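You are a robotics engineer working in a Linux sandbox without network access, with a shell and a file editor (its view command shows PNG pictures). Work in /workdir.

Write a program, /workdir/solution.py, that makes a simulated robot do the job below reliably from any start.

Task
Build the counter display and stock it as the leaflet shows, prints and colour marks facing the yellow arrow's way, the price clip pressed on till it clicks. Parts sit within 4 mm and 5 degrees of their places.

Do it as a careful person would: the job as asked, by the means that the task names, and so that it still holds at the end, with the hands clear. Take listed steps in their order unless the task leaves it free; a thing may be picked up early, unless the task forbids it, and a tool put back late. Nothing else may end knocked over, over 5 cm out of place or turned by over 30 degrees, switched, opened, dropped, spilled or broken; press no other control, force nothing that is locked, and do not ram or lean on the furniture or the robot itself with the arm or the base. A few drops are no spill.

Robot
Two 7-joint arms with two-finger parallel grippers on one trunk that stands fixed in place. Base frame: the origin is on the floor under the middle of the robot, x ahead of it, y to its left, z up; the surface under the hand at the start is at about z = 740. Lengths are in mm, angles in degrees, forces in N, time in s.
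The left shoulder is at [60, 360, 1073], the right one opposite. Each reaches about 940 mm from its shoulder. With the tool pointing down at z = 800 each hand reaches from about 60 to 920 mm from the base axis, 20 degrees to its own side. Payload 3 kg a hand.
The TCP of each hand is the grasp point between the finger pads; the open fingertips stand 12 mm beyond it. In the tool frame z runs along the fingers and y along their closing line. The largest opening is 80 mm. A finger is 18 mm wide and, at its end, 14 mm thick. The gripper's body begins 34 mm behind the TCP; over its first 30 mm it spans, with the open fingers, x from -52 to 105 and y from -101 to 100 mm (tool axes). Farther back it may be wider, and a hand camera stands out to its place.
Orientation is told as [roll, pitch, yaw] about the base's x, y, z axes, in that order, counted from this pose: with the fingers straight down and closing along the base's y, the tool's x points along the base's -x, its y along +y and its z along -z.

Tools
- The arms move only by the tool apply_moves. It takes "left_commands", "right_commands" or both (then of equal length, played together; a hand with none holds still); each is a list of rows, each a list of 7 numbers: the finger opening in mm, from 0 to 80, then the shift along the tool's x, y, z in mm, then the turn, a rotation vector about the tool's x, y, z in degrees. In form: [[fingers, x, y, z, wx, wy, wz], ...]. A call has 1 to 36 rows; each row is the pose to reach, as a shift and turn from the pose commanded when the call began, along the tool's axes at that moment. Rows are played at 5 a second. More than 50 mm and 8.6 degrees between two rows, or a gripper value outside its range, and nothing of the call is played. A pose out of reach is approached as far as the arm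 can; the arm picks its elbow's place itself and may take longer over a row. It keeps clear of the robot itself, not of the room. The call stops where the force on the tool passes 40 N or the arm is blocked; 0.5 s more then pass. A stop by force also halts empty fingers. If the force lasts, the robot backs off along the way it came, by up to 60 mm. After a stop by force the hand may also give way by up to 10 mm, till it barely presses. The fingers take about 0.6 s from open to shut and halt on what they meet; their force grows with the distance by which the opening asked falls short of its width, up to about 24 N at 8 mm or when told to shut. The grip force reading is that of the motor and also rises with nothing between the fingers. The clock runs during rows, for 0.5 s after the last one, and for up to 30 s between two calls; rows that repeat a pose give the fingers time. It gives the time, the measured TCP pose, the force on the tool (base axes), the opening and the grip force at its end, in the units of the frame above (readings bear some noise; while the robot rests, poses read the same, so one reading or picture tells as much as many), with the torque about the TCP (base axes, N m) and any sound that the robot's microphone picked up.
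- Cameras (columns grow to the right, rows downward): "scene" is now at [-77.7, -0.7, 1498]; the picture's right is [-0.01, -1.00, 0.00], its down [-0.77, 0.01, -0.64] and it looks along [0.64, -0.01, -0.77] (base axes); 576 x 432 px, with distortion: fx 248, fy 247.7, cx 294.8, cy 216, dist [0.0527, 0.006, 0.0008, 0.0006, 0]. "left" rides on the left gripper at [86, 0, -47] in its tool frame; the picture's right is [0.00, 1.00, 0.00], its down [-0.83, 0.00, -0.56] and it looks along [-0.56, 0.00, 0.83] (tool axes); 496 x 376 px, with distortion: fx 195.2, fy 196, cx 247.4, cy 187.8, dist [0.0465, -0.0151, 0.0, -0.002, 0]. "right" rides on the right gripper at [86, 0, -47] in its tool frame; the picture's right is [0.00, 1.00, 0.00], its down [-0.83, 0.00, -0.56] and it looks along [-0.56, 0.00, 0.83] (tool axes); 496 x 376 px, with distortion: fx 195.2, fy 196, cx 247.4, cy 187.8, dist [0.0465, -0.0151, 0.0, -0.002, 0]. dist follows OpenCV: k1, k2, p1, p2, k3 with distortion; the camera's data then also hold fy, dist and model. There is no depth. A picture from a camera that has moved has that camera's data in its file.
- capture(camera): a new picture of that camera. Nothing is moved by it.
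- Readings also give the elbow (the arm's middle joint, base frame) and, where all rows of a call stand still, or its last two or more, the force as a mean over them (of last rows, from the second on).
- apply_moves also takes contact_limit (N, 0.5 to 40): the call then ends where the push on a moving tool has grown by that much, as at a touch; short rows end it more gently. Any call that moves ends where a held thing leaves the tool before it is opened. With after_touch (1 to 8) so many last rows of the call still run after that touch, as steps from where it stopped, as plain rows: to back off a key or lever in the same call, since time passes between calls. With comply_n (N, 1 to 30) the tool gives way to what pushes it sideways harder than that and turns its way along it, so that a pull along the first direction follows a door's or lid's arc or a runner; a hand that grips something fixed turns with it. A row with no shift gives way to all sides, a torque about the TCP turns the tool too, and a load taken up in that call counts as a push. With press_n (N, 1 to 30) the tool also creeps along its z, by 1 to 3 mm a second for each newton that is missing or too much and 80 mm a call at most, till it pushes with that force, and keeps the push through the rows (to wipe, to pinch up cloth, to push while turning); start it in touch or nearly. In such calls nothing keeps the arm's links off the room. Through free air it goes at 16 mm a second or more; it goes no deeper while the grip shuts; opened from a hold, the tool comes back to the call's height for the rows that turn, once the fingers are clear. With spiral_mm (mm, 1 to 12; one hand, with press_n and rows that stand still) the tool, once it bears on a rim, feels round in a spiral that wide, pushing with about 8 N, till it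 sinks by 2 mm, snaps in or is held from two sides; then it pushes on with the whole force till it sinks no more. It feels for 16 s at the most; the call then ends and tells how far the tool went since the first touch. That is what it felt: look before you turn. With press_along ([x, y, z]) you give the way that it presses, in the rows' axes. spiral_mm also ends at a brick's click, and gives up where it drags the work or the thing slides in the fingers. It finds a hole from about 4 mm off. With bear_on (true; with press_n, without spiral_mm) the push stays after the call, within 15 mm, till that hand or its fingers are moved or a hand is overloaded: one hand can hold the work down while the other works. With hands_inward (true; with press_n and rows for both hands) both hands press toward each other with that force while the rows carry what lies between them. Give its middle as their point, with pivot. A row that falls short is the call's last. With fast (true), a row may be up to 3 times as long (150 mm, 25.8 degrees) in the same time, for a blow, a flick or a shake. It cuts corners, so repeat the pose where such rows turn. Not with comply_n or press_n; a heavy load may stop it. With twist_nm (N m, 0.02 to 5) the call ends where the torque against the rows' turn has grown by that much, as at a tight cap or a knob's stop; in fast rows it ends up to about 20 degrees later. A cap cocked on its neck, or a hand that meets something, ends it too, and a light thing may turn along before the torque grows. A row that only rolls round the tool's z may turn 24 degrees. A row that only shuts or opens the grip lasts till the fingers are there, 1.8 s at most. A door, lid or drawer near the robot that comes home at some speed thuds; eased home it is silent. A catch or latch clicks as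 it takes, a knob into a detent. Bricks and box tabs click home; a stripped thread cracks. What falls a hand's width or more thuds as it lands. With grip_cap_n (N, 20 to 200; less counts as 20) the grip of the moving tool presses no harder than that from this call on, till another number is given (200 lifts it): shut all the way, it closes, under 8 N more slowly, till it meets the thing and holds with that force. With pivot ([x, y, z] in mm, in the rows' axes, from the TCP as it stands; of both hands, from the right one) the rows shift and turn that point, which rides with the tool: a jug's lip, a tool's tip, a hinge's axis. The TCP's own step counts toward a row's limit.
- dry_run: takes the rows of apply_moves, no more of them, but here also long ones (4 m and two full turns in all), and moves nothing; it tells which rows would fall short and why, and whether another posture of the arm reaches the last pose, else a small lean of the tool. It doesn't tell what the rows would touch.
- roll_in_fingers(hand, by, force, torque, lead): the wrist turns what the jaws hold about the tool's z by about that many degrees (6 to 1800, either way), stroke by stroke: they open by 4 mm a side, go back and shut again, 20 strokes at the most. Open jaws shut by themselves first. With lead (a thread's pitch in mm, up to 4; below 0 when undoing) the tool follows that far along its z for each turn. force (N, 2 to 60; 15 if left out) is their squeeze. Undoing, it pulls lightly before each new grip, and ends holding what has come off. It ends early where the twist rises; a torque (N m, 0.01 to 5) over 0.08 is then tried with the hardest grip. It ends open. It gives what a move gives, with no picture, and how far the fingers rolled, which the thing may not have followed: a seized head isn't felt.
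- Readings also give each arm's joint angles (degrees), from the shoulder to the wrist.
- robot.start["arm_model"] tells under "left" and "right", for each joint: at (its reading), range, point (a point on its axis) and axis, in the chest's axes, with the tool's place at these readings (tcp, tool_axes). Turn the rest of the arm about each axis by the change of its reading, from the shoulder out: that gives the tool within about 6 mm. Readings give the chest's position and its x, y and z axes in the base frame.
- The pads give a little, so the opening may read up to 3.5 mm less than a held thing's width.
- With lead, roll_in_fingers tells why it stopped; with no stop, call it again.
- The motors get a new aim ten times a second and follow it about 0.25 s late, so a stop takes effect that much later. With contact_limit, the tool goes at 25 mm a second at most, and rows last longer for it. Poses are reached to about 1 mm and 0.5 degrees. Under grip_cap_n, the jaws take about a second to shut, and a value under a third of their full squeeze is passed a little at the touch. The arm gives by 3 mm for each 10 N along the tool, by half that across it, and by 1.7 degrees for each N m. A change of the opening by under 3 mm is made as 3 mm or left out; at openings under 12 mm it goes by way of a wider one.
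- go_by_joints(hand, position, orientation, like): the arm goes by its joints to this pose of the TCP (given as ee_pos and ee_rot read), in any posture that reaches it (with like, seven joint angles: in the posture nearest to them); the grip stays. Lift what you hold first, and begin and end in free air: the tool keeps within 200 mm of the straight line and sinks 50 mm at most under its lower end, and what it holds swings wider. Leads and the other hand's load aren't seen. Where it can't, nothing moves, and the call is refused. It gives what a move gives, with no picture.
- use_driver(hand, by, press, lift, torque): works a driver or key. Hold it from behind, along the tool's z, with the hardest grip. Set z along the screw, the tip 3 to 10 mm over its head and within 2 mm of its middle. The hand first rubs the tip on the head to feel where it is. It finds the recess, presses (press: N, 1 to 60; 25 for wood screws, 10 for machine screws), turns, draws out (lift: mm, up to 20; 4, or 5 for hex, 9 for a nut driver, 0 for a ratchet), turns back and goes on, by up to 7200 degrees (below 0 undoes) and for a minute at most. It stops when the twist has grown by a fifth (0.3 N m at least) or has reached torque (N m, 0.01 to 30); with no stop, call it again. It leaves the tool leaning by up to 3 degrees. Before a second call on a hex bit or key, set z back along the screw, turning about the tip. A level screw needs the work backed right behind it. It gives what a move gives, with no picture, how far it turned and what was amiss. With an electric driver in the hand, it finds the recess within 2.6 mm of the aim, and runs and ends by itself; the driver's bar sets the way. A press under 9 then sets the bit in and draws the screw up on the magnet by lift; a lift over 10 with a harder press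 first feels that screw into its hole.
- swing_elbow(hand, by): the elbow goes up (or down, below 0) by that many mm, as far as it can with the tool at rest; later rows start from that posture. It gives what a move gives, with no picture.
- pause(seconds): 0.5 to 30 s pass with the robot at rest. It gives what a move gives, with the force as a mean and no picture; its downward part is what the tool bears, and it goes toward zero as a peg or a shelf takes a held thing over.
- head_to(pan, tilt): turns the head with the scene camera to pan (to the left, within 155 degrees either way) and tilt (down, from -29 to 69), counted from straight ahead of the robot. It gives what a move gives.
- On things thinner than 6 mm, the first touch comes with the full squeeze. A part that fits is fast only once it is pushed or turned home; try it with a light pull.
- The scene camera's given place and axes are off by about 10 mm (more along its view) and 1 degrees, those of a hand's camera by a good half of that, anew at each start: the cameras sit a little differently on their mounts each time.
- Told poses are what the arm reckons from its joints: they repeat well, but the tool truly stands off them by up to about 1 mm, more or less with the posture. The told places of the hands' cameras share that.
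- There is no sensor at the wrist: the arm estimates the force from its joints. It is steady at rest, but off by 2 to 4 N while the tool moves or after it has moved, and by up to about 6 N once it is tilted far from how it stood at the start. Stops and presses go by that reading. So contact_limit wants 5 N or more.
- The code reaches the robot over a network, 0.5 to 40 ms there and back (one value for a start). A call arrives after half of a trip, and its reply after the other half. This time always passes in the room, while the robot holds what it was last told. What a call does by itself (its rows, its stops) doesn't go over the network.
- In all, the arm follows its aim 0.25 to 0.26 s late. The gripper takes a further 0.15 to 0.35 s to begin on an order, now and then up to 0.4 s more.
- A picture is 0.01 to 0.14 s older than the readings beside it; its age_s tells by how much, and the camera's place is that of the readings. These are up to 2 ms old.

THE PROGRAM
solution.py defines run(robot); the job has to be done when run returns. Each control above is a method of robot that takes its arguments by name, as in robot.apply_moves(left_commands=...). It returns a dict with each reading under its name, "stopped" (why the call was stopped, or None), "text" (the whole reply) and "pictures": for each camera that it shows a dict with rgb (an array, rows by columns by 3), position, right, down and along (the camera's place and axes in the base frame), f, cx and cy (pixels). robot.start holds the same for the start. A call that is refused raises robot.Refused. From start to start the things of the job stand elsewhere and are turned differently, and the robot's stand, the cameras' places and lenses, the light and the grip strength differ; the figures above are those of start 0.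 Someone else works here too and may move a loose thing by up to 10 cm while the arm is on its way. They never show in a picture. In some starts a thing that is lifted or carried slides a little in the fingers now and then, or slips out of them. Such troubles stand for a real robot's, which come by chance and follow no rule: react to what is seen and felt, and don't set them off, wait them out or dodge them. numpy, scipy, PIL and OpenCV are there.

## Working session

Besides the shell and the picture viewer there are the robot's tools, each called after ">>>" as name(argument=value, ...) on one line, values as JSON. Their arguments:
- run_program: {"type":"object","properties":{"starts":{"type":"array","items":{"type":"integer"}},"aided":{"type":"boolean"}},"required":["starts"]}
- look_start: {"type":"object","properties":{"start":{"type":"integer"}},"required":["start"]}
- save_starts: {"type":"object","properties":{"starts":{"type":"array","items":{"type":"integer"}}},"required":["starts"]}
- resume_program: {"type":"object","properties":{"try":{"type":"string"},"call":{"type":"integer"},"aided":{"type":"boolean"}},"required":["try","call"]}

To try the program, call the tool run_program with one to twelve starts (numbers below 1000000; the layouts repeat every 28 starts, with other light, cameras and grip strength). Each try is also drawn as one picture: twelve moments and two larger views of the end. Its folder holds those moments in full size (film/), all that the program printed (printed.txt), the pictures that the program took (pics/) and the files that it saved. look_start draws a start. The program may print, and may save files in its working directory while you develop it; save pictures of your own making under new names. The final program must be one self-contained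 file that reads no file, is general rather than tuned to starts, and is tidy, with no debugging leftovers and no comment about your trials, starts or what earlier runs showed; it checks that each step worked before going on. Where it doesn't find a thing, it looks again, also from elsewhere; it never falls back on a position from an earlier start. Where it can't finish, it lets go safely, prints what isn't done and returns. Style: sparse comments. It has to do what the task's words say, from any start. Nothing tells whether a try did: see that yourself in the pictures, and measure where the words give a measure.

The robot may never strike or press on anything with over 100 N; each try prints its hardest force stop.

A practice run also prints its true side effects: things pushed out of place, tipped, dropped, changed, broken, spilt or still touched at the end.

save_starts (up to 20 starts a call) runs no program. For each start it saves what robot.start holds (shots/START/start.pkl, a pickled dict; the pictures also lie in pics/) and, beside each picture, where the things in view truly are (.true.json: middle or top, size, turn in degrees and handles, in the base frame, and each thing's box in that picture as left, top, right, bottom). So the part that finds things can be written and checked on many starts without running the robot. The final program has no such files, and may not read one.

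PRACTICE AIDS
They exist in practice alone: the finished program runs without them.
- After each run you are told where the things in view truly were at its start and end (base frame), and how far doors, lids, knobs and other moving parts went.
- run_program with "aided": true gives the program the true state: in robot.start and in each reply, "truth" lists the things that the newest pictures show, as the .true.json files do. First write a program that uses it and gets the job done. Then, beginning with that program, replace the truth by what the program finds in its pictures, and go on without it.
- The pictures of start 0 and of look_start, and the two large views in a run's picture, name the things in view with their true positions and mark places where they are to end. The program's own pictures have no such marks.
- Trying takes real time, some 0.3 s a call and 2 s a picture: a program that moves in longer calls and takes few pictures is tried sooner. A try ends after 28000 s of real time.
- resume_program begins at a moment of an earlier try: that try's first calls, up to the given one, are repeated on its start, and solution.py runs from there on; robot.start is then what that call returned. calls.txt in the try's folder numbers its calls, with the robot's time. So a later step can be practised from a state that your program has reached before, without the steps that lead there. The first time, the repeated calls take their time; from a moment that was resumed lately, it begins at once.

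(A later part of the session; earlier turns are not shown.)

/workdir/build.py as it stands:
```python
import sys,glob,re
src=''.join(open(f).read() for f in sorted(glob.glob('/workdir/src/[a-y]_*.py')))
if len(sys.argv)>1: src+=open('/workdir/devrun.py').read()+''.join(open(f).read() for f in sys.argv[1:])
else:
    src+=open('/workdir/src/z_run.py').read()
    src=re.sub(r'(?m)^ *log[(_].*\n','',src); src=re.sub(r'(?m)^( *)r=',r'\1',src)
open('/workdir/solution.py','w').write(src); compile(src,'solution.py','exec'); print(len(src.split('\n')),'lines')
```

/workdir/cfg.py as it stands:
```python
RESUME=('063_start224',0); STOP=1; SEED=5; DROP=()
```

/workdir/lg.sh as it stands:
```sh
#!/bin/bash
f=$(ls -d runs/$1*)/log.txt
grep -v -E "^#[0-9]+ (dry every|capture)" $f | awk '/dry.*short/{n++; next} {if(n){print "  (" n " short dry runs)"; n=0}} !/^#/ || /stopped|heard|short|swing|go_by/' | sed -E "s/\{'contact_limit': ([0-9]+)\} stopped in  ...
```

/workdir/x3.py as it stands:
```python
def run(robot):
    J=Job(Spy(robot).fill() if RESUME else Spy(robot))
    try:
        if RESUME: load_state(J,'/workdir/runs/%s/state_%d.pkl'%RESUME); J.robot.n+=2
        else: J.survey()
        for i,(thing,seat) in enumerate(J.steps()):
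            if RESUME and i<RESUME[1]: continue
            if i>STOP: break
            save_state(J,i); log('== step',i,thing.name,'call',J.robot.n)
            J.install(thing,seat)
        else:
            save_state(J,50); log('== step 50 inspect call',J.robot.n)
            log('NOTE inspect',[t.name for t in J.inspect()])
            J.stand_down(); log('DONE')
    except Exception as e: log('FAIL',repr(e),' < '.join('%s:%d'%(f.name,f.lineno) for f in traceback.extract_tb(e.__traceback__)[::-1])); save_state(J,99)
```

```bash
cd /workdir && ./lg.sh 064_start224 190 | grep -v -E "search|turns|tumbled" | head -40;  grep -B4 -A5 "passed its limit" runs/064_start224/log.txt | grep -v dry | cut -c1-200
```

```text
== step 0 clip call 52
 plan clip right 9.7 (0.0 17.3 -7.2 | 0.0 90.0 -90.0) of 15
 cross 0.04
 MOVED the base is not where it was
 still there base 0.06 0.07
 found base 30437 0.65 0.59 (446.4 15.2 740.0 | -92.3 0.0 0.0) 
 plan clip left 4.3 (0.0 17.3 -7.2 | 0.0 -90.0 -90.0) of 21
 cross 0.39
 recheck clip 0.59 [ 0.1 0. -1.2 0. 0.1 0. ]
#79 apply l t156 n15 [486.1, 172.3, 762.8] [-99.8, -0.1, 0.1] w 23.5 F [-0.7, -1.1, 2.2] cl5 STOP row 12
#81 apply l t160 n19 [518.3, 163.4, 762.8] [-99.8, -0.1, 0.0] w 23.5 F [-1.3, 0.6, 0.7] cl25 STOP row 10
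 found clip 1745 0.32 0.83 (505.0 158.9 745.4 | -10.1 0.0 90.0) 
 plan clip left 3.8 (0.0 17.3 -7.2 | 0.0 -90.0 -90.0) of 21
 cross 0.47
 recheck clip 0.58 [ 0.3 0. -0.2 0. 0.4 0. ]
#93 apply l t186 n15 [507.1, 166.2, 762.8] [-100.0, -0.2, -0.1] w 24.1 F [-2.3, -0.1, 1.2] cl5 STOP row 10
 found clip 1870 0.34 0.83 (537.5 148.7 745.4 | -10.0 0.0 90.0) 
 plan clip left 4.4 (46.0 10.8 -7.2 | 180.0 0.0 90.0) of 12
 cross 0.30
 recheck clip 0.76 [ 0.2 0. 0.4 0. -0.1 -0. ]
#108 apply l t211 n18 [584.0, 147.4, 754.7] [170.1, -0.1, -0.2] w 22.9 F [-0.9, -0.5, 2.8] cl5 STOP row 18
 held still 0.98 0.38 0.61 slid 0.94 0.38 0.63 [-1.9 2.5 0.9 0. -0.3 0.2]
 sight clip [-1.2 0.2 0.3 0.2 -0.4 -0.1] clip 0.65/170
 taker sees [-0.6 -0.5 2.3 0. 0. 0.1] (np.float64(0.7585351178556569), 94)
 held still 1.51 0.71 0.81 slid 1.46 0.71 0.81 [ 0.5 0.7 0.5 0.1 0.3 -0.1]
 sight clip [ 0.5 0.7 0.4 0.2 0.4 -0.1] clip 0.77/127 base 0.58/1298
 cross 0.57
#137 apply r t258 n7 [337.8, 19.5, 780.8] [87.4, 29.8, 0.3] w 10.4 F [0.8, 0.0, -0.8] cl8 STOP row 7
 lowered clip left 2.0
#142 apply r t263 n2 [338.3, 20.2, 779.3] [87.4, 29.8, 0.2] w 10.4 F [0.0, -3.4, 16.5] heard: snap
 placed clip 0.78/111
 sits clip [0.3 0.2 1. 0.1 0.2 0. ]
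== step 1 near wing call 147
#150 go_by r t277 n0 [429.4, -569.6, 1140.4] [0.1, 0.0, -0.1] w 26.4 F [1.6, 0.9, -0.2] {'hand': 'right'} 
 plan near wing left 1.4 (0.0 63.5 187.0 | 90.0 0.0 0.0) of 23
 recheck near wing 0.48 [ 0.1 0.6 0. -0. -0.2 0. ]
 held still 0.81 0.28 0.53 slid 0.95 0.33 0.68 [-0.2 0.1 0.1 0.1 0.5 -0.2]
 held still 1.12 0.55 0.57 slid 1.12 0.55 0.63 [ 1.5 0.1 0.3 0.1 -0.2 -0.6]
 sight near wing [ 1.2 0. 0.5 0.1 -0.1 -0. ] near wi 0.58/488 base 0.53/1066
 cross 0.48
  search clip [(422, 0.5), (290, 0.28), (20, 0.26), (0, 0.26)]
#78 apply l t153 n1 [486.5, 171.9, 790.3] [-99.8, -0.2, 0.2] w 23.5 F [-1.6, -0.8, 1.4]  
#79 apply l t156 n15 [486.1, 172.3, 762.8] [-99.8, -0.1, 0.1] w 23.5 F [-0.7, -1.1, 2.2] {'contact_limit': 5} stopped in row 12 (left hand): the force on the tool changed by as much as was asked; the 
#80 apply l t157 n2 [486.1, 172.3, 762.7] [-99.8, -0.1, 0.1] w 23.5 F [-0.6, -1.0, 3.9]  
#81 apply l t160 n19 [518.3, 163.4, 762.8] [-99.8, -0.1, 0.0] w 23.5 F [-1.3, 0.6, 0.7] {'contact_limit': 25} stopped in row 10 (left hand): the force on the tool passed its limit at 40 N (the reading
#82 apply l t161 n6 [518.1, 163.2, 812.9] [-99.8, -0.1, 0.0] w 23.5 F [-1.4, -0.3, -0.3]  
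#84 apply l t165 n13 [511.3, 169.7, 836.0] [-14.9, -1.1, 0.1] w 23.5 F [-1.1, 1.3, -0.1]  
#85 apply l t167 n2 [511.4, 169.7, 835.9] [-14.9, -1.1, 0.1] w 80.0 F [-1.1, 1.3, -0.1]  
#86 capture left -> p006
```

```bash
cd /workdir && grep -H "passed its limit" runs/0[3-6]*/log.txt | grep "^runs.*:#" | sed -E 's/runs\///; s/\/log.txt//; s/stopped in.*//' | cut -c1-150 | tail -12; echo; grep -h "'contact_limit': 25" runs/0[3-6]*/log.txt | wc -l;  grep -h "'contact_limit': 25" runs/0[3-6]*/log.txt | grep -c stopped
```

```text
039_start66:#139 apply r t268 n1 [271.7, 190.3, 788.3] [-89.9, -0.4, 0.2] w 31.1 F [-0.3, -1.7, 0.4]  
056_start201:#187 apply l t281 n13 [616.0, 279.8, 862.5] [-11.0, -13.7, -0.2] w 21.8 F [-0.3, 1.7, 2.8]  
060_start213:#197 apply l t360 n15 [654.8, 645.9, 1010.0] [45.2, -0.2, -0.1] w 3.8 F [-0.2, -0.2, 2.3]  
064_start224:#81 apply l t160 n19 [518.3, 163.4, 762.8] [-99.8, -0.1, 0.0] w 23.5 F [-1.3, 0.6, 0.7] {'contact_limit': 25} 

97
1
```

```bash
cd /workdir && rm -rf src_bak8; cp -r src src_bak8; python build.py >/dev/null; python lint.py | cut -c1-200; cp solution.py final_try5.py; echo "RESUME=None; STOP=99; SEED=5; DROP=()" > cfg.py; python build.py cfg.py devstate.py x3.py >/dev/null; df -h . | tail -1; du -sh runs
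```

```text
attrs never read set()
[]
/dev/vda        252G   31G   51G  38% /
29G	runs
```

>>> run_program(starts=[252,253,254,255,256,257,258,259,260,261,262,263])

```text
start 252: the program ran to its end; ended at 1108 s after 651 calls; force stops 0; side effects: none; picture: runs/065_start252/film.png
truly, at the start (base frame, mm): display base middle [482.0, 32.0, 758.0], turned -92.0 degrees; stepped wing middle [484.0, 394.0, 849.0], turned -97.0 degrees; stepped wing middle [479.0, 360.0, 849.0], turned -97.0 degrees; back brace middle [470.0, 290.0, 777.0], turned -7.0 degrees; header card middle [475.0, 325.0, 799.0], turned -7.0 degrees; round topper middle [384.0, 246.0, 785.0], turned -7.0 degrees; lip balm tier middle [562.0, -260.0, 762.0], turned -90.0 degrees; lip balm carton middle [368.0, -260.0, 785.0], turned -90.0 degrees; lip balm carton middle [368.0, -148.0, 785.0], turned -90.0 degrees; lip balm carton middle [395.0, -436.0, 776.0], turned 140.0 degrees; serum tier middle [628.0, -260.0, 762.0], turned -90.0 degrees; serum bottle middle [368.0, -316.0, 788.0], turned -90.0 degrees; serum bottle middle [426.0, -293.0, 788.0], turned -90.0 degrees; serum bottle middle [584.0, -431.0, 779.0], turned -147.0 degrees; cream tier middle [496.0, -260.0, 762.0], turned -90.0 degrees; cream carton middle [426.0, -359.0, 791.0], turned -90.0 degrees
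truly, at the end (base frame, mm): display base middle [484.0, 32.0, 758.0], turned -93.0 degrees; stepped wing middle [491.0, -80.0, 844.0], turned -93.0 degrees; stepped wing middle [501.0, 142.0, 844.0], turned -93.0 degrees; back brace middle [579.0, 27.0, 812.0], turned -92.0 degrees; header card middle [559.0, 29.0, 942.0], turned -92.0 degrees; round topper middle [557.0, -45.0, 990.0], turned -92.0 degrees; lip balm tier middle [428.0, 35.0, 793.0], turned -92.0 degrees; lip balm carton middle [430.0, 100.0, 822.0], turned -93.0 degrees; lip balm carton middle [428.0, 34.0, 822.0], turned -93.0 degrees; lip balm carton middle [425.0, -31.0, 822.0], turned -93.0 degrees; serum tier middle [477.0, 33.0, 829.0], turned -92.0 degrees; serum bottle middle [478.0, 99.0, 861.0], turned 85.0 degrees; serum bottle middle [477.0, 33.0, 861.0], turned 123.0 degrees; serum bottle middle [474.0, -34.0, 861.0], turned 67.0 degrees; cream tier middle [525.0, 30.0, 865.0], turned -92.0 degrees; cream carton middle [528.0, 96.0, 900.0], turned -92.0 degrees

start 253: the program ran to its end; ended at 1145 s after 690 calls; force stops 0; side effects: none; picture: runs/065_start253/film.png
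truly, at the start (base frame, mm): display base middle [451.0, -10.0, 758.0], turned -90.0 degrees; stepped wing middle [461.0, 356.0, 849.0], turned -95.0 degrees; stepped wing middle [458.0, 322.0, 849.0], turned -95.0 degrees; back brace middle [452.0, 252.0, 777.0], turned -5.0 degrees; header card middle [455.0, 287.0, 799.0], turned -5.0 degrees; round topper middle [367.0, 204.0, 785.0], turned -5.0 degrees; lip balm tier middle [504.0, -294.0, 762.0], turned -87.0 degrees; lip balm carton middle [310.0, -305.0, 785.0], turned -87.0 degrees; lip balm carton middle [304.0, -193.0, 785.0], turned -87.0 degrees; lip balm carton middle [316.0, -416.0, 785.0], turned -87.0 degrees; serum tier middle [570.0, -291.0, 762.0], turned -87.0 degrees; serum bottle middle [313.0, -360.0, 788.0], turned -87.0 degrees; serum bottle middle [370.0, -334.0, 788.0], turned -87.0 degrees; serum bottle middle [311.0, -486.0, 779.0], turned -48.0 degrees; cream tier middle [438.0, -298.0, 762.0], turned -87.0 degrees; cream carton middle [371.0, -488.0, 782.0], turned -152.0 degrees
truly, at the end (base frame, mm): display base middle [451.0, -13.0, 758.0], turned -90.0 degrees; stepped wing middle [463.0, -125.0, 844.0], turned -90.0 degrees; stepped wing middle [463.0, 98.0, 844.0], turned -90.0 degrees; back brace middle [545.0, -14.0, 812.0], turned -90.0 degrees; header card middle [526.0, -14.0, 942.0], turned -90.0 degrees; round topper middle [526.0, -89.0, 990.0], turned -90.0 degrees; lip balm tier middle [394.0, -13.0, 793.0], turned -90.0 degrees; lip balm carton middle [394.0, 53.0, 822.0], turned -90.0 degrees; lip balm carton middle [394.0, -13.0, 822.0], turned -90.0 degrees; lip balm carton middle [394.0, -79.0, 822.0], turned -90.0 degrees; serum tier middle [444.0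, -13.0, 829.0], turned -90.0 degrees; serum bottle middle [443.0, 54.0, 861.0], turned 124.0 degrees; serum bottle middle [444.0, -12.0, 861.0], turned 110.0 degrees; serum bottle middle [443.0, -78.0, 861.0], turned 173.0 degrees; cream tier middle [492.0, -14.0, 865.0], turned -90.0 degrees; cream carton middle [492.0, 52.0, 900.0], turned -89.0 degrees

start 254: the program ran to its end; ended at 1035 s after 624 calls; force stops 0; side effects: none; picture: runs/065_start254/film.png
truly, at the start (base frame, mm): display base middle [452.0, 150.0, 758.0], turned -91.0 degrees; stepped wing middle [465.0, 507.0, 849.0], turned -101.0 degrees; stepped wing middle [459.0, 474.0, 849.0], turned -101.0 degrees; back brace middle [445.0, 405.0, 777.0], turned -11.0 degrees; header card middle [452.0, 439.0, 799.0], turned -11.0 degrees; round topper middle [356.0, 366.0, 785.0], turned -11.0 degrees; lip balm tier middle [503.0, -145.0, 762.0], turned -89.0 degrees; lip balm carton middle [309.0, -149.0, 785.0], turned -89.0 degrees; lip balm carton middle [307.0, -37.0, 785.0], turned -89.0 degrees; lip balm carton middle [311.0, -261.0, 785.0], turned -89.0 degrees; serum tier middle [569.0, -144.0, 762.0], turned -89.0 degrees; serum bottle middle [310.0, -205.0, 788.0], turned -89.0 degrees; serum bottle middle [368.0, -181.0, 788.0], turned -89.0 degrees; serum bottle middle [308.0, -93.0, 788.0], turned -89.0 degrees; cream tier middle [437.0, -146.0, 762.0], turned -89.0 degrees; cream carton middle [379.0, -337.0, 782.0], turned 161.0 degrees
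truly, at the end (base frame, mm): display base middle [454.0, 149.0, 758.0], turned -91.0 degrees; stepped wing middle [465.0, 38.0, 844.0], turned -91.0 degrees; stepped wing middle [468.0, 260.0, 844.0], turned -91.0 degrees; back brace middle [550.0, 148.0, 812.0], turned -91.0 degrees; header card middle [529.0, 148.0, 942.0], turned -91.0 degrees; round topper middle [528.0, 74.0, 990.0], turned -91.0 degrees; lip balm tier middle [398.0, 150.0, 793.0], turned -91.0 degrees; lip balm carton middle [400.0, 217.0, 822.0], turned -91.0 degrees; lip balm carton middle [398.0, 151.0, 822.0], turned -91.0 degrees; lip balm carton middle [398.0, 84.0, 822.0], turned -91.0 degrees; serum tier middle [447.0, 150.0, 829.0], turned -91.0 degrees; serum bottle middle [448.0, 216.0, 861.0], turned -145.0 degrees; serum bottle middle [448.0, 150.0, 861.0], turned 69.0 degrees; serum bottle middle [447.0, 83.0, 861.0], turned 173.0 degrees; cream tier middle [496.0, 148.0, 865.0], turned -91.0 degrees; cream carton middle [498.0, 214.0, 900.0], turned -90.0 degrees

start 255: the program ran to its end; ended at 1239 s after 728 calls; force stops 0; side effects: none; picture: runs/065_start255/film.png
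truly, at the start (base frame, mm): display base middle [432.0, 21.0, 758.0], turned -90.0 degrees; stepped wing middle [416.0, 392.0, 849.0], turned -83.0 degrees; stepped wing middle [420.0, 358.0, 849.0], turned -83.0 degrees; back brace middle [427.0, 288.0, 777.0], turned 7.0 degrees; header card middle [423.0, 323.0, 799.0], turned 7.0 degrees; round topper middle [354.0, 224.0, 785.0], turned 7.0 degrees; lip balm tier middle [512.0, -260.0, 762.0], turned -90.0 degrees; lip balm carton middle [318.0, -260.0, 785.0], turned -90.0 degrees; lip balm carton middle [318.0, -148.0, 785.0], turned -90.0 degrees; lip balm carton middle [364.0, -460.0, 751.0], turned 173.0 degrees; serum tier middle [578.0, -260.0, 762.0], turned -90.0 degrees; serum bottle middle [318.0, -316.0, 788.0], turned -90.0 degrees; serum bottle middle [376.0, -293.0, 788.0], turned -90.0 degrees; serum bottle middle [318.0, -204.0, 788.0], turned -90.0 degrees; cream tier middle [446.0, -260.0, 762.0], turned -90.0 degrees; cream carton middle [289.0, -433.0, 782.0], turned 84.0 degrees
truly, at the end (base frame, mm): display base middle [434.0, 24.0, 758.0], turned -89.0 degrees; stepped wing middle [448.0, -88.0, 844.0], turned -89.0 degrees; stepped wing middle [446.0, 135.0, 844.0], turned -89.0 degrees; back brace middle [530.0, 24.0, 812.0], turned -90.0 degrees; header card middle [510.0, 24.0, 942.0], turned -89.0 degrees; round topper middle [510.0, -51.0, 990.0], turned -89.0 degrees; lip balm tier middle [379.0, 22.0, 793.0], turned -90.0 degrees; lip balm carton middle [379.0, 88.0, 822.0], turned -90.0 degrees; lip balm carton middle [379.0, 22.0, 822.0], turned -90.0 degrees; lip balm carton middle [378.0, -44.0, 822.0], turned -89.0 degrees; serum tier middle [427.0, 23.0,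 829.0], turned -90.0 degrees; serum bottle middle [427.0, 89.0, 861.0], turned 107.0 degrees; serum bottle middle [428.0, 23.0, 861.0], turned 89.0 degrees; serum bottle middle [428.0, -42.0, 861.0], turned 165.0 degrees; cream tier middle [477.0, 23.0, 865.0], turned -90.0 degrees; cream carton middle [477.0, 89.0, 900.0], turned -89.0 degrees
Looking again, as the lip balm tier is not where it was.

start 256: the program ran to its end; ended at 1125 s after 668 calls; force stops 0; side effects: none; picture: runs/065_start256/film.png
truly, at the start (base frame, mm): display base middle [543.0, 72.0, 758.0], turned -92.0 degrees; stepped wing middle [499.0, 441.0, 849.0], turned -89.0 degrees; stepped wing middle [500.0, 406.0, 849.0], turned -89.0 degrees; back brace middle [500.0, 336.0, 777.0], turned 1.0 degrees; header card middle [500.0, 371.0, 799.0], turned 1.0 degrees; round topper middle [420.0, 280.0, 785.0], turned 1.0 degrees; lip balm tier middle [612.0, -210.0, 762.0], turned -90.0 degrees; lip balm carton middle [418.0, -210.0, 785.0], turned -90.0 degrees; lip balm carton middle [418.0, -98.0, 785.0], turned -90.0 degrees; lip balm carton middle [418.0, -322.0, 785.0], turned -90.0 degrees; serum tier middle [678.0, -210.0, 762.0], turned -90.0 degrees; serum bottle middle [418.0, -266.0, 788.0], turned -90.0 degrees; serum bottle middle [476.0, -243.0, 788.0], turned -90.0 degrees; serum bottle middle [418.0, -154.0, 788.0], turned -90.0 degrees; cream tier middle [546.0, -210.0, 762.0], turned -90.0 degrees; cream carton middle [505.0, -378.0, 782.0], turned -31.0 degrees
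truly, at the end (base frame, mm): display base middle [545.0, 73.0, 758.0], turned -92.0 degrees; stepped wing middle [553.0, -38.0, 844.0], turned -92.0 degrees; stepped wing middle [562.0, 184.0, 844.0], turned -92.0 degrees; back brace middle [641.0, 70.0, 812.0], turned -92.0 degrees; header card middle [620.0, 71.0, 942.0], turned -92.0 degrees; round topper middle [617.0, -4.0, 990.0], turned -92.0 degrees; lip balm tier middle [489.0, 76.0, 793.0], turned -92.0 degrees; lip balm carton middle [492.0, 141.0, 822.0], turned -92.0 degrees; lip balm carton middle [490.0, 76.0, 822.0], turned -92.0 degrees; lip balm carton middle [487.0, 9.0, 822.0], turned -92.0 degrees; serum tier middle [538.0, 74.0, 829.0], turned -92.0 degrees; serum bottle middle [541.0, 139.0, 861.0], turned 87.0 degrees; serum bottle middle [538.0, 74.0, 861.0], turned 95.0 degrees; serum bottle middle [536.0, 9.0, 861.0], turned -6.0 degrees; cream tier middle [587.0, 73.0, 865.0], turned -92.0 degrees; cream carton middle [590.0, 138.0, 900.0], turned -92.0 degrees

start 257: the program ran to its end; ended at 1157 s after 737 calls; force stops 0; side effects: none; picture: runs/065_start257/film.png
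truly, at the start (base frame, mm): display base middle [672.0, -12.0, 758.0], turned -101.0 degrees; stepped wing middle [665.0, 363.0, 849.0], turned -99.0 degrees; stepped wing middle [660.0, 329.0, 849.0], turned -99.0 degrees; back brace middle [649.0, 260.0, 777.0], turned -9.0 degrees; header card middle [654.0, 295.0, 799.0], turned -9.0 degrees; round topper middle [562.0, 218.0, 785.0], turned -9.0 degrees; lip balm tier middle [712.0, -310.0, 762.0], turned -90.0 degrees; lip balm carton middle [518.0, -310.0, 785.0], turned -90.0 degrees; lip balm carton middle [518.0, -198.0, 785.0], turned -90.0 degrees; lip balm carton middle [559.0, -515.0, 751.0], turned 1.0 degrees; serum tier middle [778.0, -310.0, 762.0], turned -90.0 degrees; serum bottle middle [518.0, -366.0, 788.0], turned -90.0 degrees; serum bottle middle [576.0, -343.0, 788.0], turned -90.0 degrees; serum bottle middle [683.0, -485.0, 779.0], turned -120.0 degrees; cream tier middle [646.0, -310.0, 762.0], turned -90.0 degrees; cream carton middle [484.0, -483.0, 782.0], turned -163.0 degrees
truly, at the end (base frame, mm): display base middle [673.0, -12.0, 758.0], turned -101.0 degrees; stepped wing middle [663.0, -124.0, 844.0], turned -101.0 degrees; stepped wing middle [707.0, 94.0, 844.0], turned -101.0 degrees; back brace middle [766.0, -31.0, 812.0], turned -102.0 degrees; header card middle [746.0, -27.0, 942.0], turned -102.0 degrees; round topper middle [731.0, -101.0, 990.0], turned -102.0 degrees; lip balm tier middle [618.0, -1.0, 793.0], turned -102.0 degrees; lip balm carton middle [631.0, 64.0, 822.0], turned -102.0 degrees; lip balm carton middle [618.0, -1.0, 822.0], turned -102.0 degrees; lip balm carton middle [604.0, -66.0, 822.0], turned -101.0 degrees; serum tier middle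 [665.0, -11.0, 829.0], turned -102.0 degrees; serum bottle middle [679.0, 54.0, 861.0], turned 114.0 degrees; serum bottle middle [664.0, -10.0, 861.0], turned 102.0 degrees; serum bottle middle [651.0, -75.0, 861.0], turned 124.0 degrees; cream tier middle [714.0, -21.0, 865.0], turned -102.0 degrees; cream carton middle [727.0, 44.0, 900.0], turned -102.0 degrees

start 258: the program ran to its end; ended at 1034 s after 651 calls; force stops 0; side effects: none; picture: runs/065_start258/film.png
truly, at the start (base frame, mm): display base middle [553.0, 61.0, 758.0], turned -8.0 degrees; stepped wing middle [592.0, 404.0, 849.0], turned -89.0 degrees; stepped wing middle [593.0, 368.0, 849.0], turned -89.0 degrees; back brace middle [593.0, 298.0, 777.0], turned 1.0 degrees; header card middle [593.0, 333.0, 799.0], turned 1.0 degrees; round topper middle [514.0, 242.0, 785.0], turned 1.0 degrees; lip balm tier middle [653.0, -242.0, 762.0], turned -86.0 degrees; lip balm carton middle [459.0, -257.0, 785.0], turned -86.0 degrees; lip balm carton middle [451.0, -146.0, 785.0], turned -86.0 degrees; lip balm carton middle [443.0, -427.0, 776.0], turned -131.0 degrees; serum tier middle [735.0, -323.0, 762.0], turned 102.0 degrees; serum bottle middle [464.0, -313.0, 788.0], turned -86.0 degrees; serum bottle middle [520.0, -286.0, 788.0], turned -86.0 degrees; serum bottle middle [455.0, -202.0, 788.0], turned -86.0 degrees; cream tier middle [587.0, -248.0, 762.0], turned -86.0 degrees; cream carton middle [581.0, -461.0, 758.0], turned 77.0 degrees
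truly, at the end (base frame, mm): display base middle [556.0, 63.0, 758.0], turned -7.0 degrees; stepped wing middle [668.0, 61.0, 844.0], turned -7.0 degrees; stepped wing middle [447.0, 90.0, 844.0], turned -7.0 degrees; back brace middle [569.0, 158.0, 812.0], turned -7.0 degrees; header card middle [566.0, 138.0, 942.0], turned -8.0 degrees; round topper middle [641.0, 128.0, 990.0], turned -7.0 degrees; lip balm tier middle [549.0, 8.0, 793.0], turned -7.0 degrees; lip balm carton middle [484.0, 17.0, 822.0], turned -7.0 degrees; lip balm carton middle [549.0, 8.0, 822.0], turned -7.0 degrees; lip balm carton middle [614.0, 0.0, 822.0], turned -7.0 degrees; serum tier middle [555.0, 56.0, 829.0], turned -7.0 degrees; serum bottle middle [490.0, 64.0, 861.0], turned -145.0 degrees; serum bottle middle [556.0, 56.0, 861.0], turned -153.0 degrees; serum bottle middle [622.0, 47.0, 861.0], turned -118.0 degrees; cream tier middle [561.0, 104.0, 865.0], turned -7.0 degrees; cream carton middle [496.0, 113.0, 900.0], turned -7.0 degrees

start 259: the program ran to its end; ended at 1324 s after 782 calls; force stops 0; side effects: none; picture: runs/065_start259/film.png
truly, at the start (base frame, mm): display base middle [351.0, 92.0, 758.0], turned -83.0 degrees; stepped wing middle [395.0, 478.0, 849.0], turned -92.0 degrees; stepped wing middle [393.0, 444.0, 849.0], turned -92.0 degrees; back brace middle [391.0, 373.0, 777.0], turned -2.0 degrees; header card middle [392.0, 408.0, 799.0], turned -2.0 degrees; round topper middle [309.0, 321.0, 785.0], turned -2.0 degrees; lip balm tier middle [453.0, -202.0, 762.0], turned -89.0 degrees; lip balm carton middle [259.0, -204.0, 785.0], turned -89.0 degrees; lip balm carton middle [258.0, -92.0, 785.0],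 turned -89.0 degrees; lip balm carton middle [288.0, -384.0, 776.0], turned -46.0 degrees; serum tier middle [519.0, -202.0, 762.0], turned -89.0 degrees; serum bottle middle [259.0, -260.0, 788.0], turned -89.0 degrees; serum bottle middle [317.0, -237.0, 788.0], turned -89.0 degrees; serum bottle middle [258.0, -148.0, 788.0], turned -89.0 degrees; cream tier middle [387.0, -203.0, 762.0], turned -89.0 degrees; cream carton middle [387.0, -389.0, 782.0], turned -130.0 degrees
truly, at the end (base frame, mm): display base middle [354.0, 90.0, 758.0], turned -83.0 degrees; stepped wing middle [378.0, -19.0, 844.0], turned -84.0 degrees; stepped wing middle [353.0, 202.0, 844.0], turned -84.0 degrees; header card middle [428.0, 99.0, 942.0], turned -84.0 degrees; round topper middle [437.0, 23.0, 990.0], turned -84.0 degrees; lip balm tier middle [298.0, 84.0, 793.0], turned -84.0 degrees; lip balm carton middle [291.0, 149.0, 822.0], turned -83.0 degrees; lip balm carton middle [299.0, 83.0, 822.0], turned -84.0 degrees; lip balm carton middle [305.0, 18.0, 822.0], turned -83.0 degrees; serum tier middle [346.0, 89.0, 829.0], turned -84.0 degrees; serum bottle middle [339.0, 154.0, 861.0], turned -136.0 degrees; serum bottle middle [345.0, 88.0, 861.0], turned 90.0 degrees; serum bottle middle [353.0, 22.0, 861.0], turned -174.0 degrees; cream tier middle [395.0, 96.0, 865.0], turned -84.0 degrees; cream carton middle [389.0, 161.0, 900.0], turned -84.0 degrees; cream carton middle [395.0, 96.0, 900.0], turned -83.0 degrees
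Looking again, as the far wing has left the fingers.

start 260: the program ran to its end; ended at 1126 s after 685 calls; force stops 0; side effects: none; picture: runs/065_start260/film.png
truly, at the start (base frame, mm): display base middle [526.0, 24.0, 758.0], turned -90.0 degrees; stepped wing middle [547.0, 387.0, 849.0], turned -105.0 degrees; stepped wing middle [538.0, 354.0, 849.0], turned -105.0 degrees; back brace middle [519.0, 286.0, 777.0], turned -15.0 degrees; header card middle [529.0, 320.0, 799.0], turned -15.0 degrees; round topper middle [428.0, 254.0, 785.0], turned -15.0 degrees; lip balm tier middle [604.0, -302.0, 762.0], turned -90.0 degrees; lip balm carton middle [410.0, -304.0, 785.0], turned -90.0 degrees; lip balm carton middle [409.0, -192.0, 785.0], turned -90.0 degrees; lip balm carton middle [478.0, -480.0, 776.0], turned -109.0 degrees; serum tier middle [670.0, -302.0, 762.0], turned -90.0 degrees; serum bottle middle [411.0, -360.0, 788.0], turned -90.0 degrees; serum bottle middle [469.0, -336.0, 788.0], turned -90.0 degrees; serum bottle middle [410.0, -248.0, 788.0], turned -90.0 degrees; cream tier middle [538.0, -303.0, 762.0], turned -90.0 degrees; cream carton middle [537.0, -513.0, 753.0], turned -14.0 degrees
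truly, at the end (base frame, mm): display base middle [527.0, 24.0, 758.0], turned -90.0 degrees; stepped wing middle [540.0, -87.0, 844.0], turned -90.0 degrees; stepped wing middle [539.0, 135.0, 844.0], turned -90.0 degrees; back brace middle [623.0, 24.0, 812.0], turned -90.0 degrees; header card middle [603.0, 24.0, 942.0], turned -90.0 degrees; round topper middle [603.0, -50.0, 990.0], turned -89.0 degrees; lip balm tier middle [471.0, 25.0, 793.0], turned -90.0 degrees; lip balm carton middle [471.0, 90.0, 822.0], turned -90.0 degrees; lip balm carton middle [471.0, 25.0, 822.0], turned -90.0 degrees; lip balm carton middle [472.0, -41.0, 822.0], turned -89.0 degrees; serum tier middle [521.0, 25.0, 829.0], turned -90.0 degrees; serum bottle middle [521.0, 91.0, 861.0], turned 128.0 degrees; serum bottle middle [521.0, 25.0, 861.0], turned 123.0 degrees; serum bottle middle [521.0, -41.0, 861.0], turned 82.0 degrees; cream tier middle [569.0, 24.0, 865.0], turned -90.0 degrees; cream carton middle [569.0, 89.0, 900.0], turned -90.0 degrees
Looking again, as the serum tier is not where it was.

start 261: the program ran to its end; ended at 1229 s after 725 calls; force stops 0; side effects: none; picture: runs/065_start261/film.png
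truly, at the start (base frame, mm): display base middle [423.0, 36.0, 758.0], turned 13.0 degrees; stepped wing middle [375.0, 415.0, 849.0], turned -95.0 degrees; stepped wing middle [372.0, 381.0, 849.0], turned -95.0 degrees; back brace middle [366.0, 311.0, 777.0], turned -5.0 degrees; header card middle [369.0, 346.0, 799.0], turned -5.0 degrees; round topper middle [282.0, 262.0, 785.0], turned -5.0 degrees; lip balm tier middle [462.0, -260.0, 762.0], turned -90.0 degrees; lip balm carton middle [268.0, -260.0, 785.0], turned -90.0 degrees; lip balm carton middle [268.0, -148.0, 785.0], turned -90.0 degrees; lip balm carton middle [299.0, -463.0, 751.0], turned 13.0 degrees; serum tier middle [528.0, -260.0, 762.0], turned -90.0 degrees; serum bottle middle [268.0, -316.0, 788.0], turned -90.0 degrees; serum bottle middle [326.0, -293.0, 788.0], turned -90.0 degrees; serum bottle middle [268.0, -204.0, 788.0], turned -90.0 degrees; cream tier middle [396.0, -260.0, 762.0], turned -90.0 degrees; cream carton middle [326.0, -359.0, 791.0], turned -90.0 degrees
truly, at the end (base frame, mm): display base middle [422.0, 34.0, 758.0], turned 13.0 degrees; stepped wing middle [528.0, 71.0, 844.0], turned 13.0 degrees; stepped wing middle [312.0, 20.0, 844.0], turned 13.0 degrees; back brace middle [402.0, 126.0, 812.0], turned 13.0 degrees; header card middle [406.0, 107.0, 942.0], turned 13.0 degrees; round topper middle [479.0, 123.0, 990.0], turned 13.0 degrees; lip balm tier middle [435.0, -21.0, 793.0], turned 13.0 degrees; lip balm carton middle [372.0, -36.0, 822.0], turned 13.0 degrees; lip balm carton middle [436.0, -21.0, 822.0], turned 13.0 degrees; lip balm carton middle [499.0, -6.0, 822.0], turned 13.0 degrees; serum tier middle [425.0, 26.0, 829.0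], turned 13.0 degrees; serum bottle middle [361.0, 12.0, 861.0], turned -163.0 degrees; serum bottle middle [424.0, 26.0, 861.0], turned -162.0 degrees; serum bottle middle [490.0, 42.0, 861.0], turned -59.0 degrees; cream tier middle [413.0, 74.0, 865.0], turned 14.0 degrees; cream carton middle [349.0, 58.0, 900.0], turned 14.0 degrees
Looking again, as the cream tier has left the fingers.

start 262: the program ran to its end; ended at 1690 s after 996 calls; force stops 2, the hardest at 40 N; side effects: none; picture: runs/065_start262/film.png
truly, at the start (base frame, mm): display base middle [400.0, 140.0, 758.0], turned -90.0 degrees; stepped wing middle [354.0, 520.0, 849.0], turned -80.0 degrees; stepped wing middle [360.0, 484.0, 849.0], turned -80.0 degrees; back brace middle [372.0, 415.0, 777.0], turned 10.0 degrees; header card middle [366.0, 450.0, 799.0], turned 10.0 degrees; round topper middle [302.0, 347.0, 785.0], turned 10.0 degrees; lip balm tier middle [469.0, -149.0, 762.0], turned -90.0 degrees; lip balm carton middle [275.0, -149.0, 785.0], turned -90.0 degrees; lip balm carton middle [275.0, -37.0, 785.0], turned -90.0 degrees; lip balm carton middle [234.0, -314.0, 776.0], turned -45.0 degrees; serum tier middle [535.0, -149.0, 762.0], turned -90.0 degrees; serum bottle middle [275.0, -205.0, 788.0], turned -90.0 degrees; serum bottle middle [333.0, -182.0, 788.0], turned -90.0 degrees; serum bottle middle [275.0, -93.0, 788.0], turned -90.0 degrees; cream tier middle [397.0, -122.0, 762.0], turned 94.0 degrees; cream carton middle [381.0, -334.0, 782.0], turned 160.0 degrees
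truly, at the end (base frame, mm): display base middle [403.0, 141.0, 758.0], turned -90.0 degrees; stepped wing middle [417.0, 30.0, 844.0], turned -90.0 degrees; stepped wing middle [415.0, 252.0, 844.0], turned -90.0 degrees; header card middle [480.0, 142.0, 942.0], turned -90.0 degrees; round topper middle [481.0, 67.0, 990.0], turned -89.0 degrees; lip balm tier middle [348.0, 141.0, 793.0], turned -90.0 degrees; lip balm carton middle [348.0, 208.0, 822.0], turned -89.0 degrees; lip balm carton middle [348.0, 142.0, 822.0], turned -90.0 degrees; lip balm carton middle [350.0, 76.0, 822.0], turned -90.0 degrees; serum tier middle [397.0, 141.0, 829.0], turned -90.0 degrees; serum bottle middle [397.0, 207.0, 861.0], turned -132.0 degrees; serum bottle middle [397.0, 141.0, 861.0], turned 73.0 degrees; serum bottle middle [397.0, 76.0, 861.0], turned -173.0 degrees; cream tier middle [446.0, 141.0, 865.0], turned -90.0 degrees; cream carton middle [445.0, 207.0, 900.0], turned -90.0 degrees; cream carton middle [446.0, 140.0, 900.0], turned -89.0 degrees
Trying again, as the left hand was stopped on its way: stopped in row 11 (left hand): the force on the tool passed its limit at 40 N (the readings are from after the stop); the commanded pose is now the measured one.
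Trying again, as the left hand was stopped on its way: stopped in row 13 (left hand): the force on the tool passed its limit at 40 N (the readings are from after the stop); the commanded pose is now the measured one.
Looking again, as the green serum has left the fingers.
Trying again, as there is no free way for the left hand.
Trying again, as there is no free way for the left hand.

start 263: the program ran to its end; ended at 1172 s after 697 calls; force stops 0; side effects: none; picture: runs/065_start263/film.png
truly, at the start (base frame, mm): display base middle [406.0, -47.0, 758.0], turned -97.0 degrees; stepped wing middle [401.0, 307.0, 849.0], turned -89.0 degrees; stepped wing middle [401.0, 273.0, 849.0], turned -89.0 degrees; back brace middle [402.0, 202.0, 777.0], turned 1.0 degrees; header card middle [401.0, 237.0, 799.0], turned 1.0 degrees; round topper middle [322.0, 146.0, 785.0], turned 1.0 degrees; lip balm tier middle [512.0, -360.0, 762.0], turned -90.0 degrees; lip balm carton middle [318.0, -360.0, 785.0], turned -90.0 degrees; lip balm carton middle [318.0, -248.0, 785.0], turned -90.0 degrees; lip balm carton middle [361.0, -538.0, 776.0], turned -52.0 degrees; serum tier middle [578.0, -360.0, 762.0], turned -90.0 degrees; serum bottle middle [318.0, -416.0, 788.0], turned -90.0 degrees; serum bottle middle [376.0, -393.0, 788.0], turned -90.0 degrees; serum bottle middle [318.0, -304.0, 788.0], turned -90.0 degrees; cream tier middle [446.0, -360.0, 762.0], turned -90.0 degrees; cream carton middle [490.0, -535.0, 782.0], turned 60.0 degrees
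truly, at the end (base frame, mm): display base middle [408.0, -47.0, 758.0], turned -97.0 degrees; stepped wing middle [407.0, -159.0, 844.0], turned -97.0 degrees; stepped wing middle [434.0, 61.0, 844.0], turned -97.0 degrees; back brace middle [503.0, -59.0, 812.0], turned -97.0 degrees; header card middle [483.0, -57.0, 942.0], turned -97.0 degrees; round topper middle [474.0, -131.0, 990.0], turned -97.0 degrees; lip balm tier middle [353.0, -40.0, 793.0], turned -97.0 degrees; lip balm carton middle [361.0, 27.0, 822.0], turned -97.0 degrees; lip balm carton middle [353.0, -40.0, 822.0], turned -97.0 degrees; lip balm carton middle [345.0, -104.0, 822.0], turned -97.0 degrees; serum tier middle [402.0, -46.0, 829.0], turned -97.0 degrees; serum bottle middle [410.0, 20.0, 861.0], turned 67.0 degrees; serum bottle middle [402.0, -47.0, 861.0], turned 90.0 degrees; serum bottle middle [393.0, -113.0, 861.0], turned -178.0 degrees; cream tier middle [450.0, -52.0, 865.0], turned -97.0 degrees; cream carton middle [459.0, 13.0, 900.0], turned -97.0 degrees
Looking again, as the cream tier has left the fingers.
```

```bash
cd /workdir && ./lg.sh 065_start262 170 | grep -E -B4 "TROUBLE" | head -60; grep -h "NOTE inspect\|FAIL" runs/065_*/log.txt | head -20
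```

```text
 plan brace left 9.6 (75.0 0.0 48.0 | 180.0 8.0 0.0) of 3
 recheck brace 0.42 [ 0. -0.3 -0. 0.2 0. -0.1]
 held still 0.27 0.01 0.27 slid 0.29 0.10 0.30 [ 2.6 0.3 15.8 1.1 0.1 0.6]
#212 apply l t381 n13 [506.3, 60.8, 987.6] [90.5, 9.8, -3.0] w 3.4 F [-2.5, 0.4, 2.0] stopped in row 11 (left hand): the force on the tool passed its limit at 40 N (the r
 TROUBLE the left hand was stopped on its way: stopped in row 11 (left hand): the force on the tool passed its limit at 40 N (the readings are from after the stop); the c
 still there base 0.41 0.44
 held still 0.31 0.09 0.23 slid 0.43 0.34 0.33 [-1.7 -0. 14.7 1.1 20.7 0.9]
 REGRIP brace (770.0 160.0 740.0 | 180.0 0.0 0.0) [-1.7 -0. 15.1 1.1 20.8 0.9]
#228 apply l t415 n18 [625.4, 125.0, 925.3] [29.8, -4.1, -0.8] w 3.4 F [-3.3, 2.4, 2.7] stopped in row 13 (left hand): the force on the tool passed its limit at 40 N (the
 TROUBLE the left hand was stopped on its way: stopped in row 13 (left hand): the force on the tool passed its limit at 40 N (the readings are from after the stop); the c
--
 WORK FREE left [ 233.4 -52.7 1010. ] [-176.6 12.2 3.5] [25. 25.] [-69.8 19.8 140. 146. -32.6 47.3 -84. ]
 WORK FREE left [ 243.6 -91.3 1081.2] [-177.1 30.4 0.5] [25. 25.] [-61.5 17. 141.2 134. -46.7 64. -73.6]
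 WORK FREE left [ 245.5 -52.5 1153.2] [-164.4 25.9 2.7] [25. 25.] [-59.4 27.4 142.3 129.5 -43.1 79.9 -67.8]
 (4 short dry runs)
 TROUBLE there is no free way for the left hand
--
 WORK FREE left [ 430.4 619.4 1099.8] [-63.6 25.9 2.7] [25. 25.] [-158.5 26. 138.1 135.1 -45.5 73.3 -64.2]
 WORK FREE left [ 389. 679.4 1128.1] [-69.3 16.8 -0.5] [25. 25.] [-147.6 42.3 124. 129.8 -51. 84.1 -74.9]
 WORK FREE left [ 403.3 726.1 1182.6] [-67.8 22.2 2.2] [25. 25.] [-145.7 37.5 122.7 120.1 -53.3 85.4 -79.1]
 (4 short dry runs)
 TROUBLE there is no free way for the left hand
NOTE inspect []
NOTE inspect []
NOTE inspect []
NOTE inspect []
NOTE inspect []
NOTE inspect []
NOTE inspect ['yellow serum']
NOTE inspect []
NOTE inspect []
NOTE inspect []
NOTE inspect []
NOTE inspect []
```

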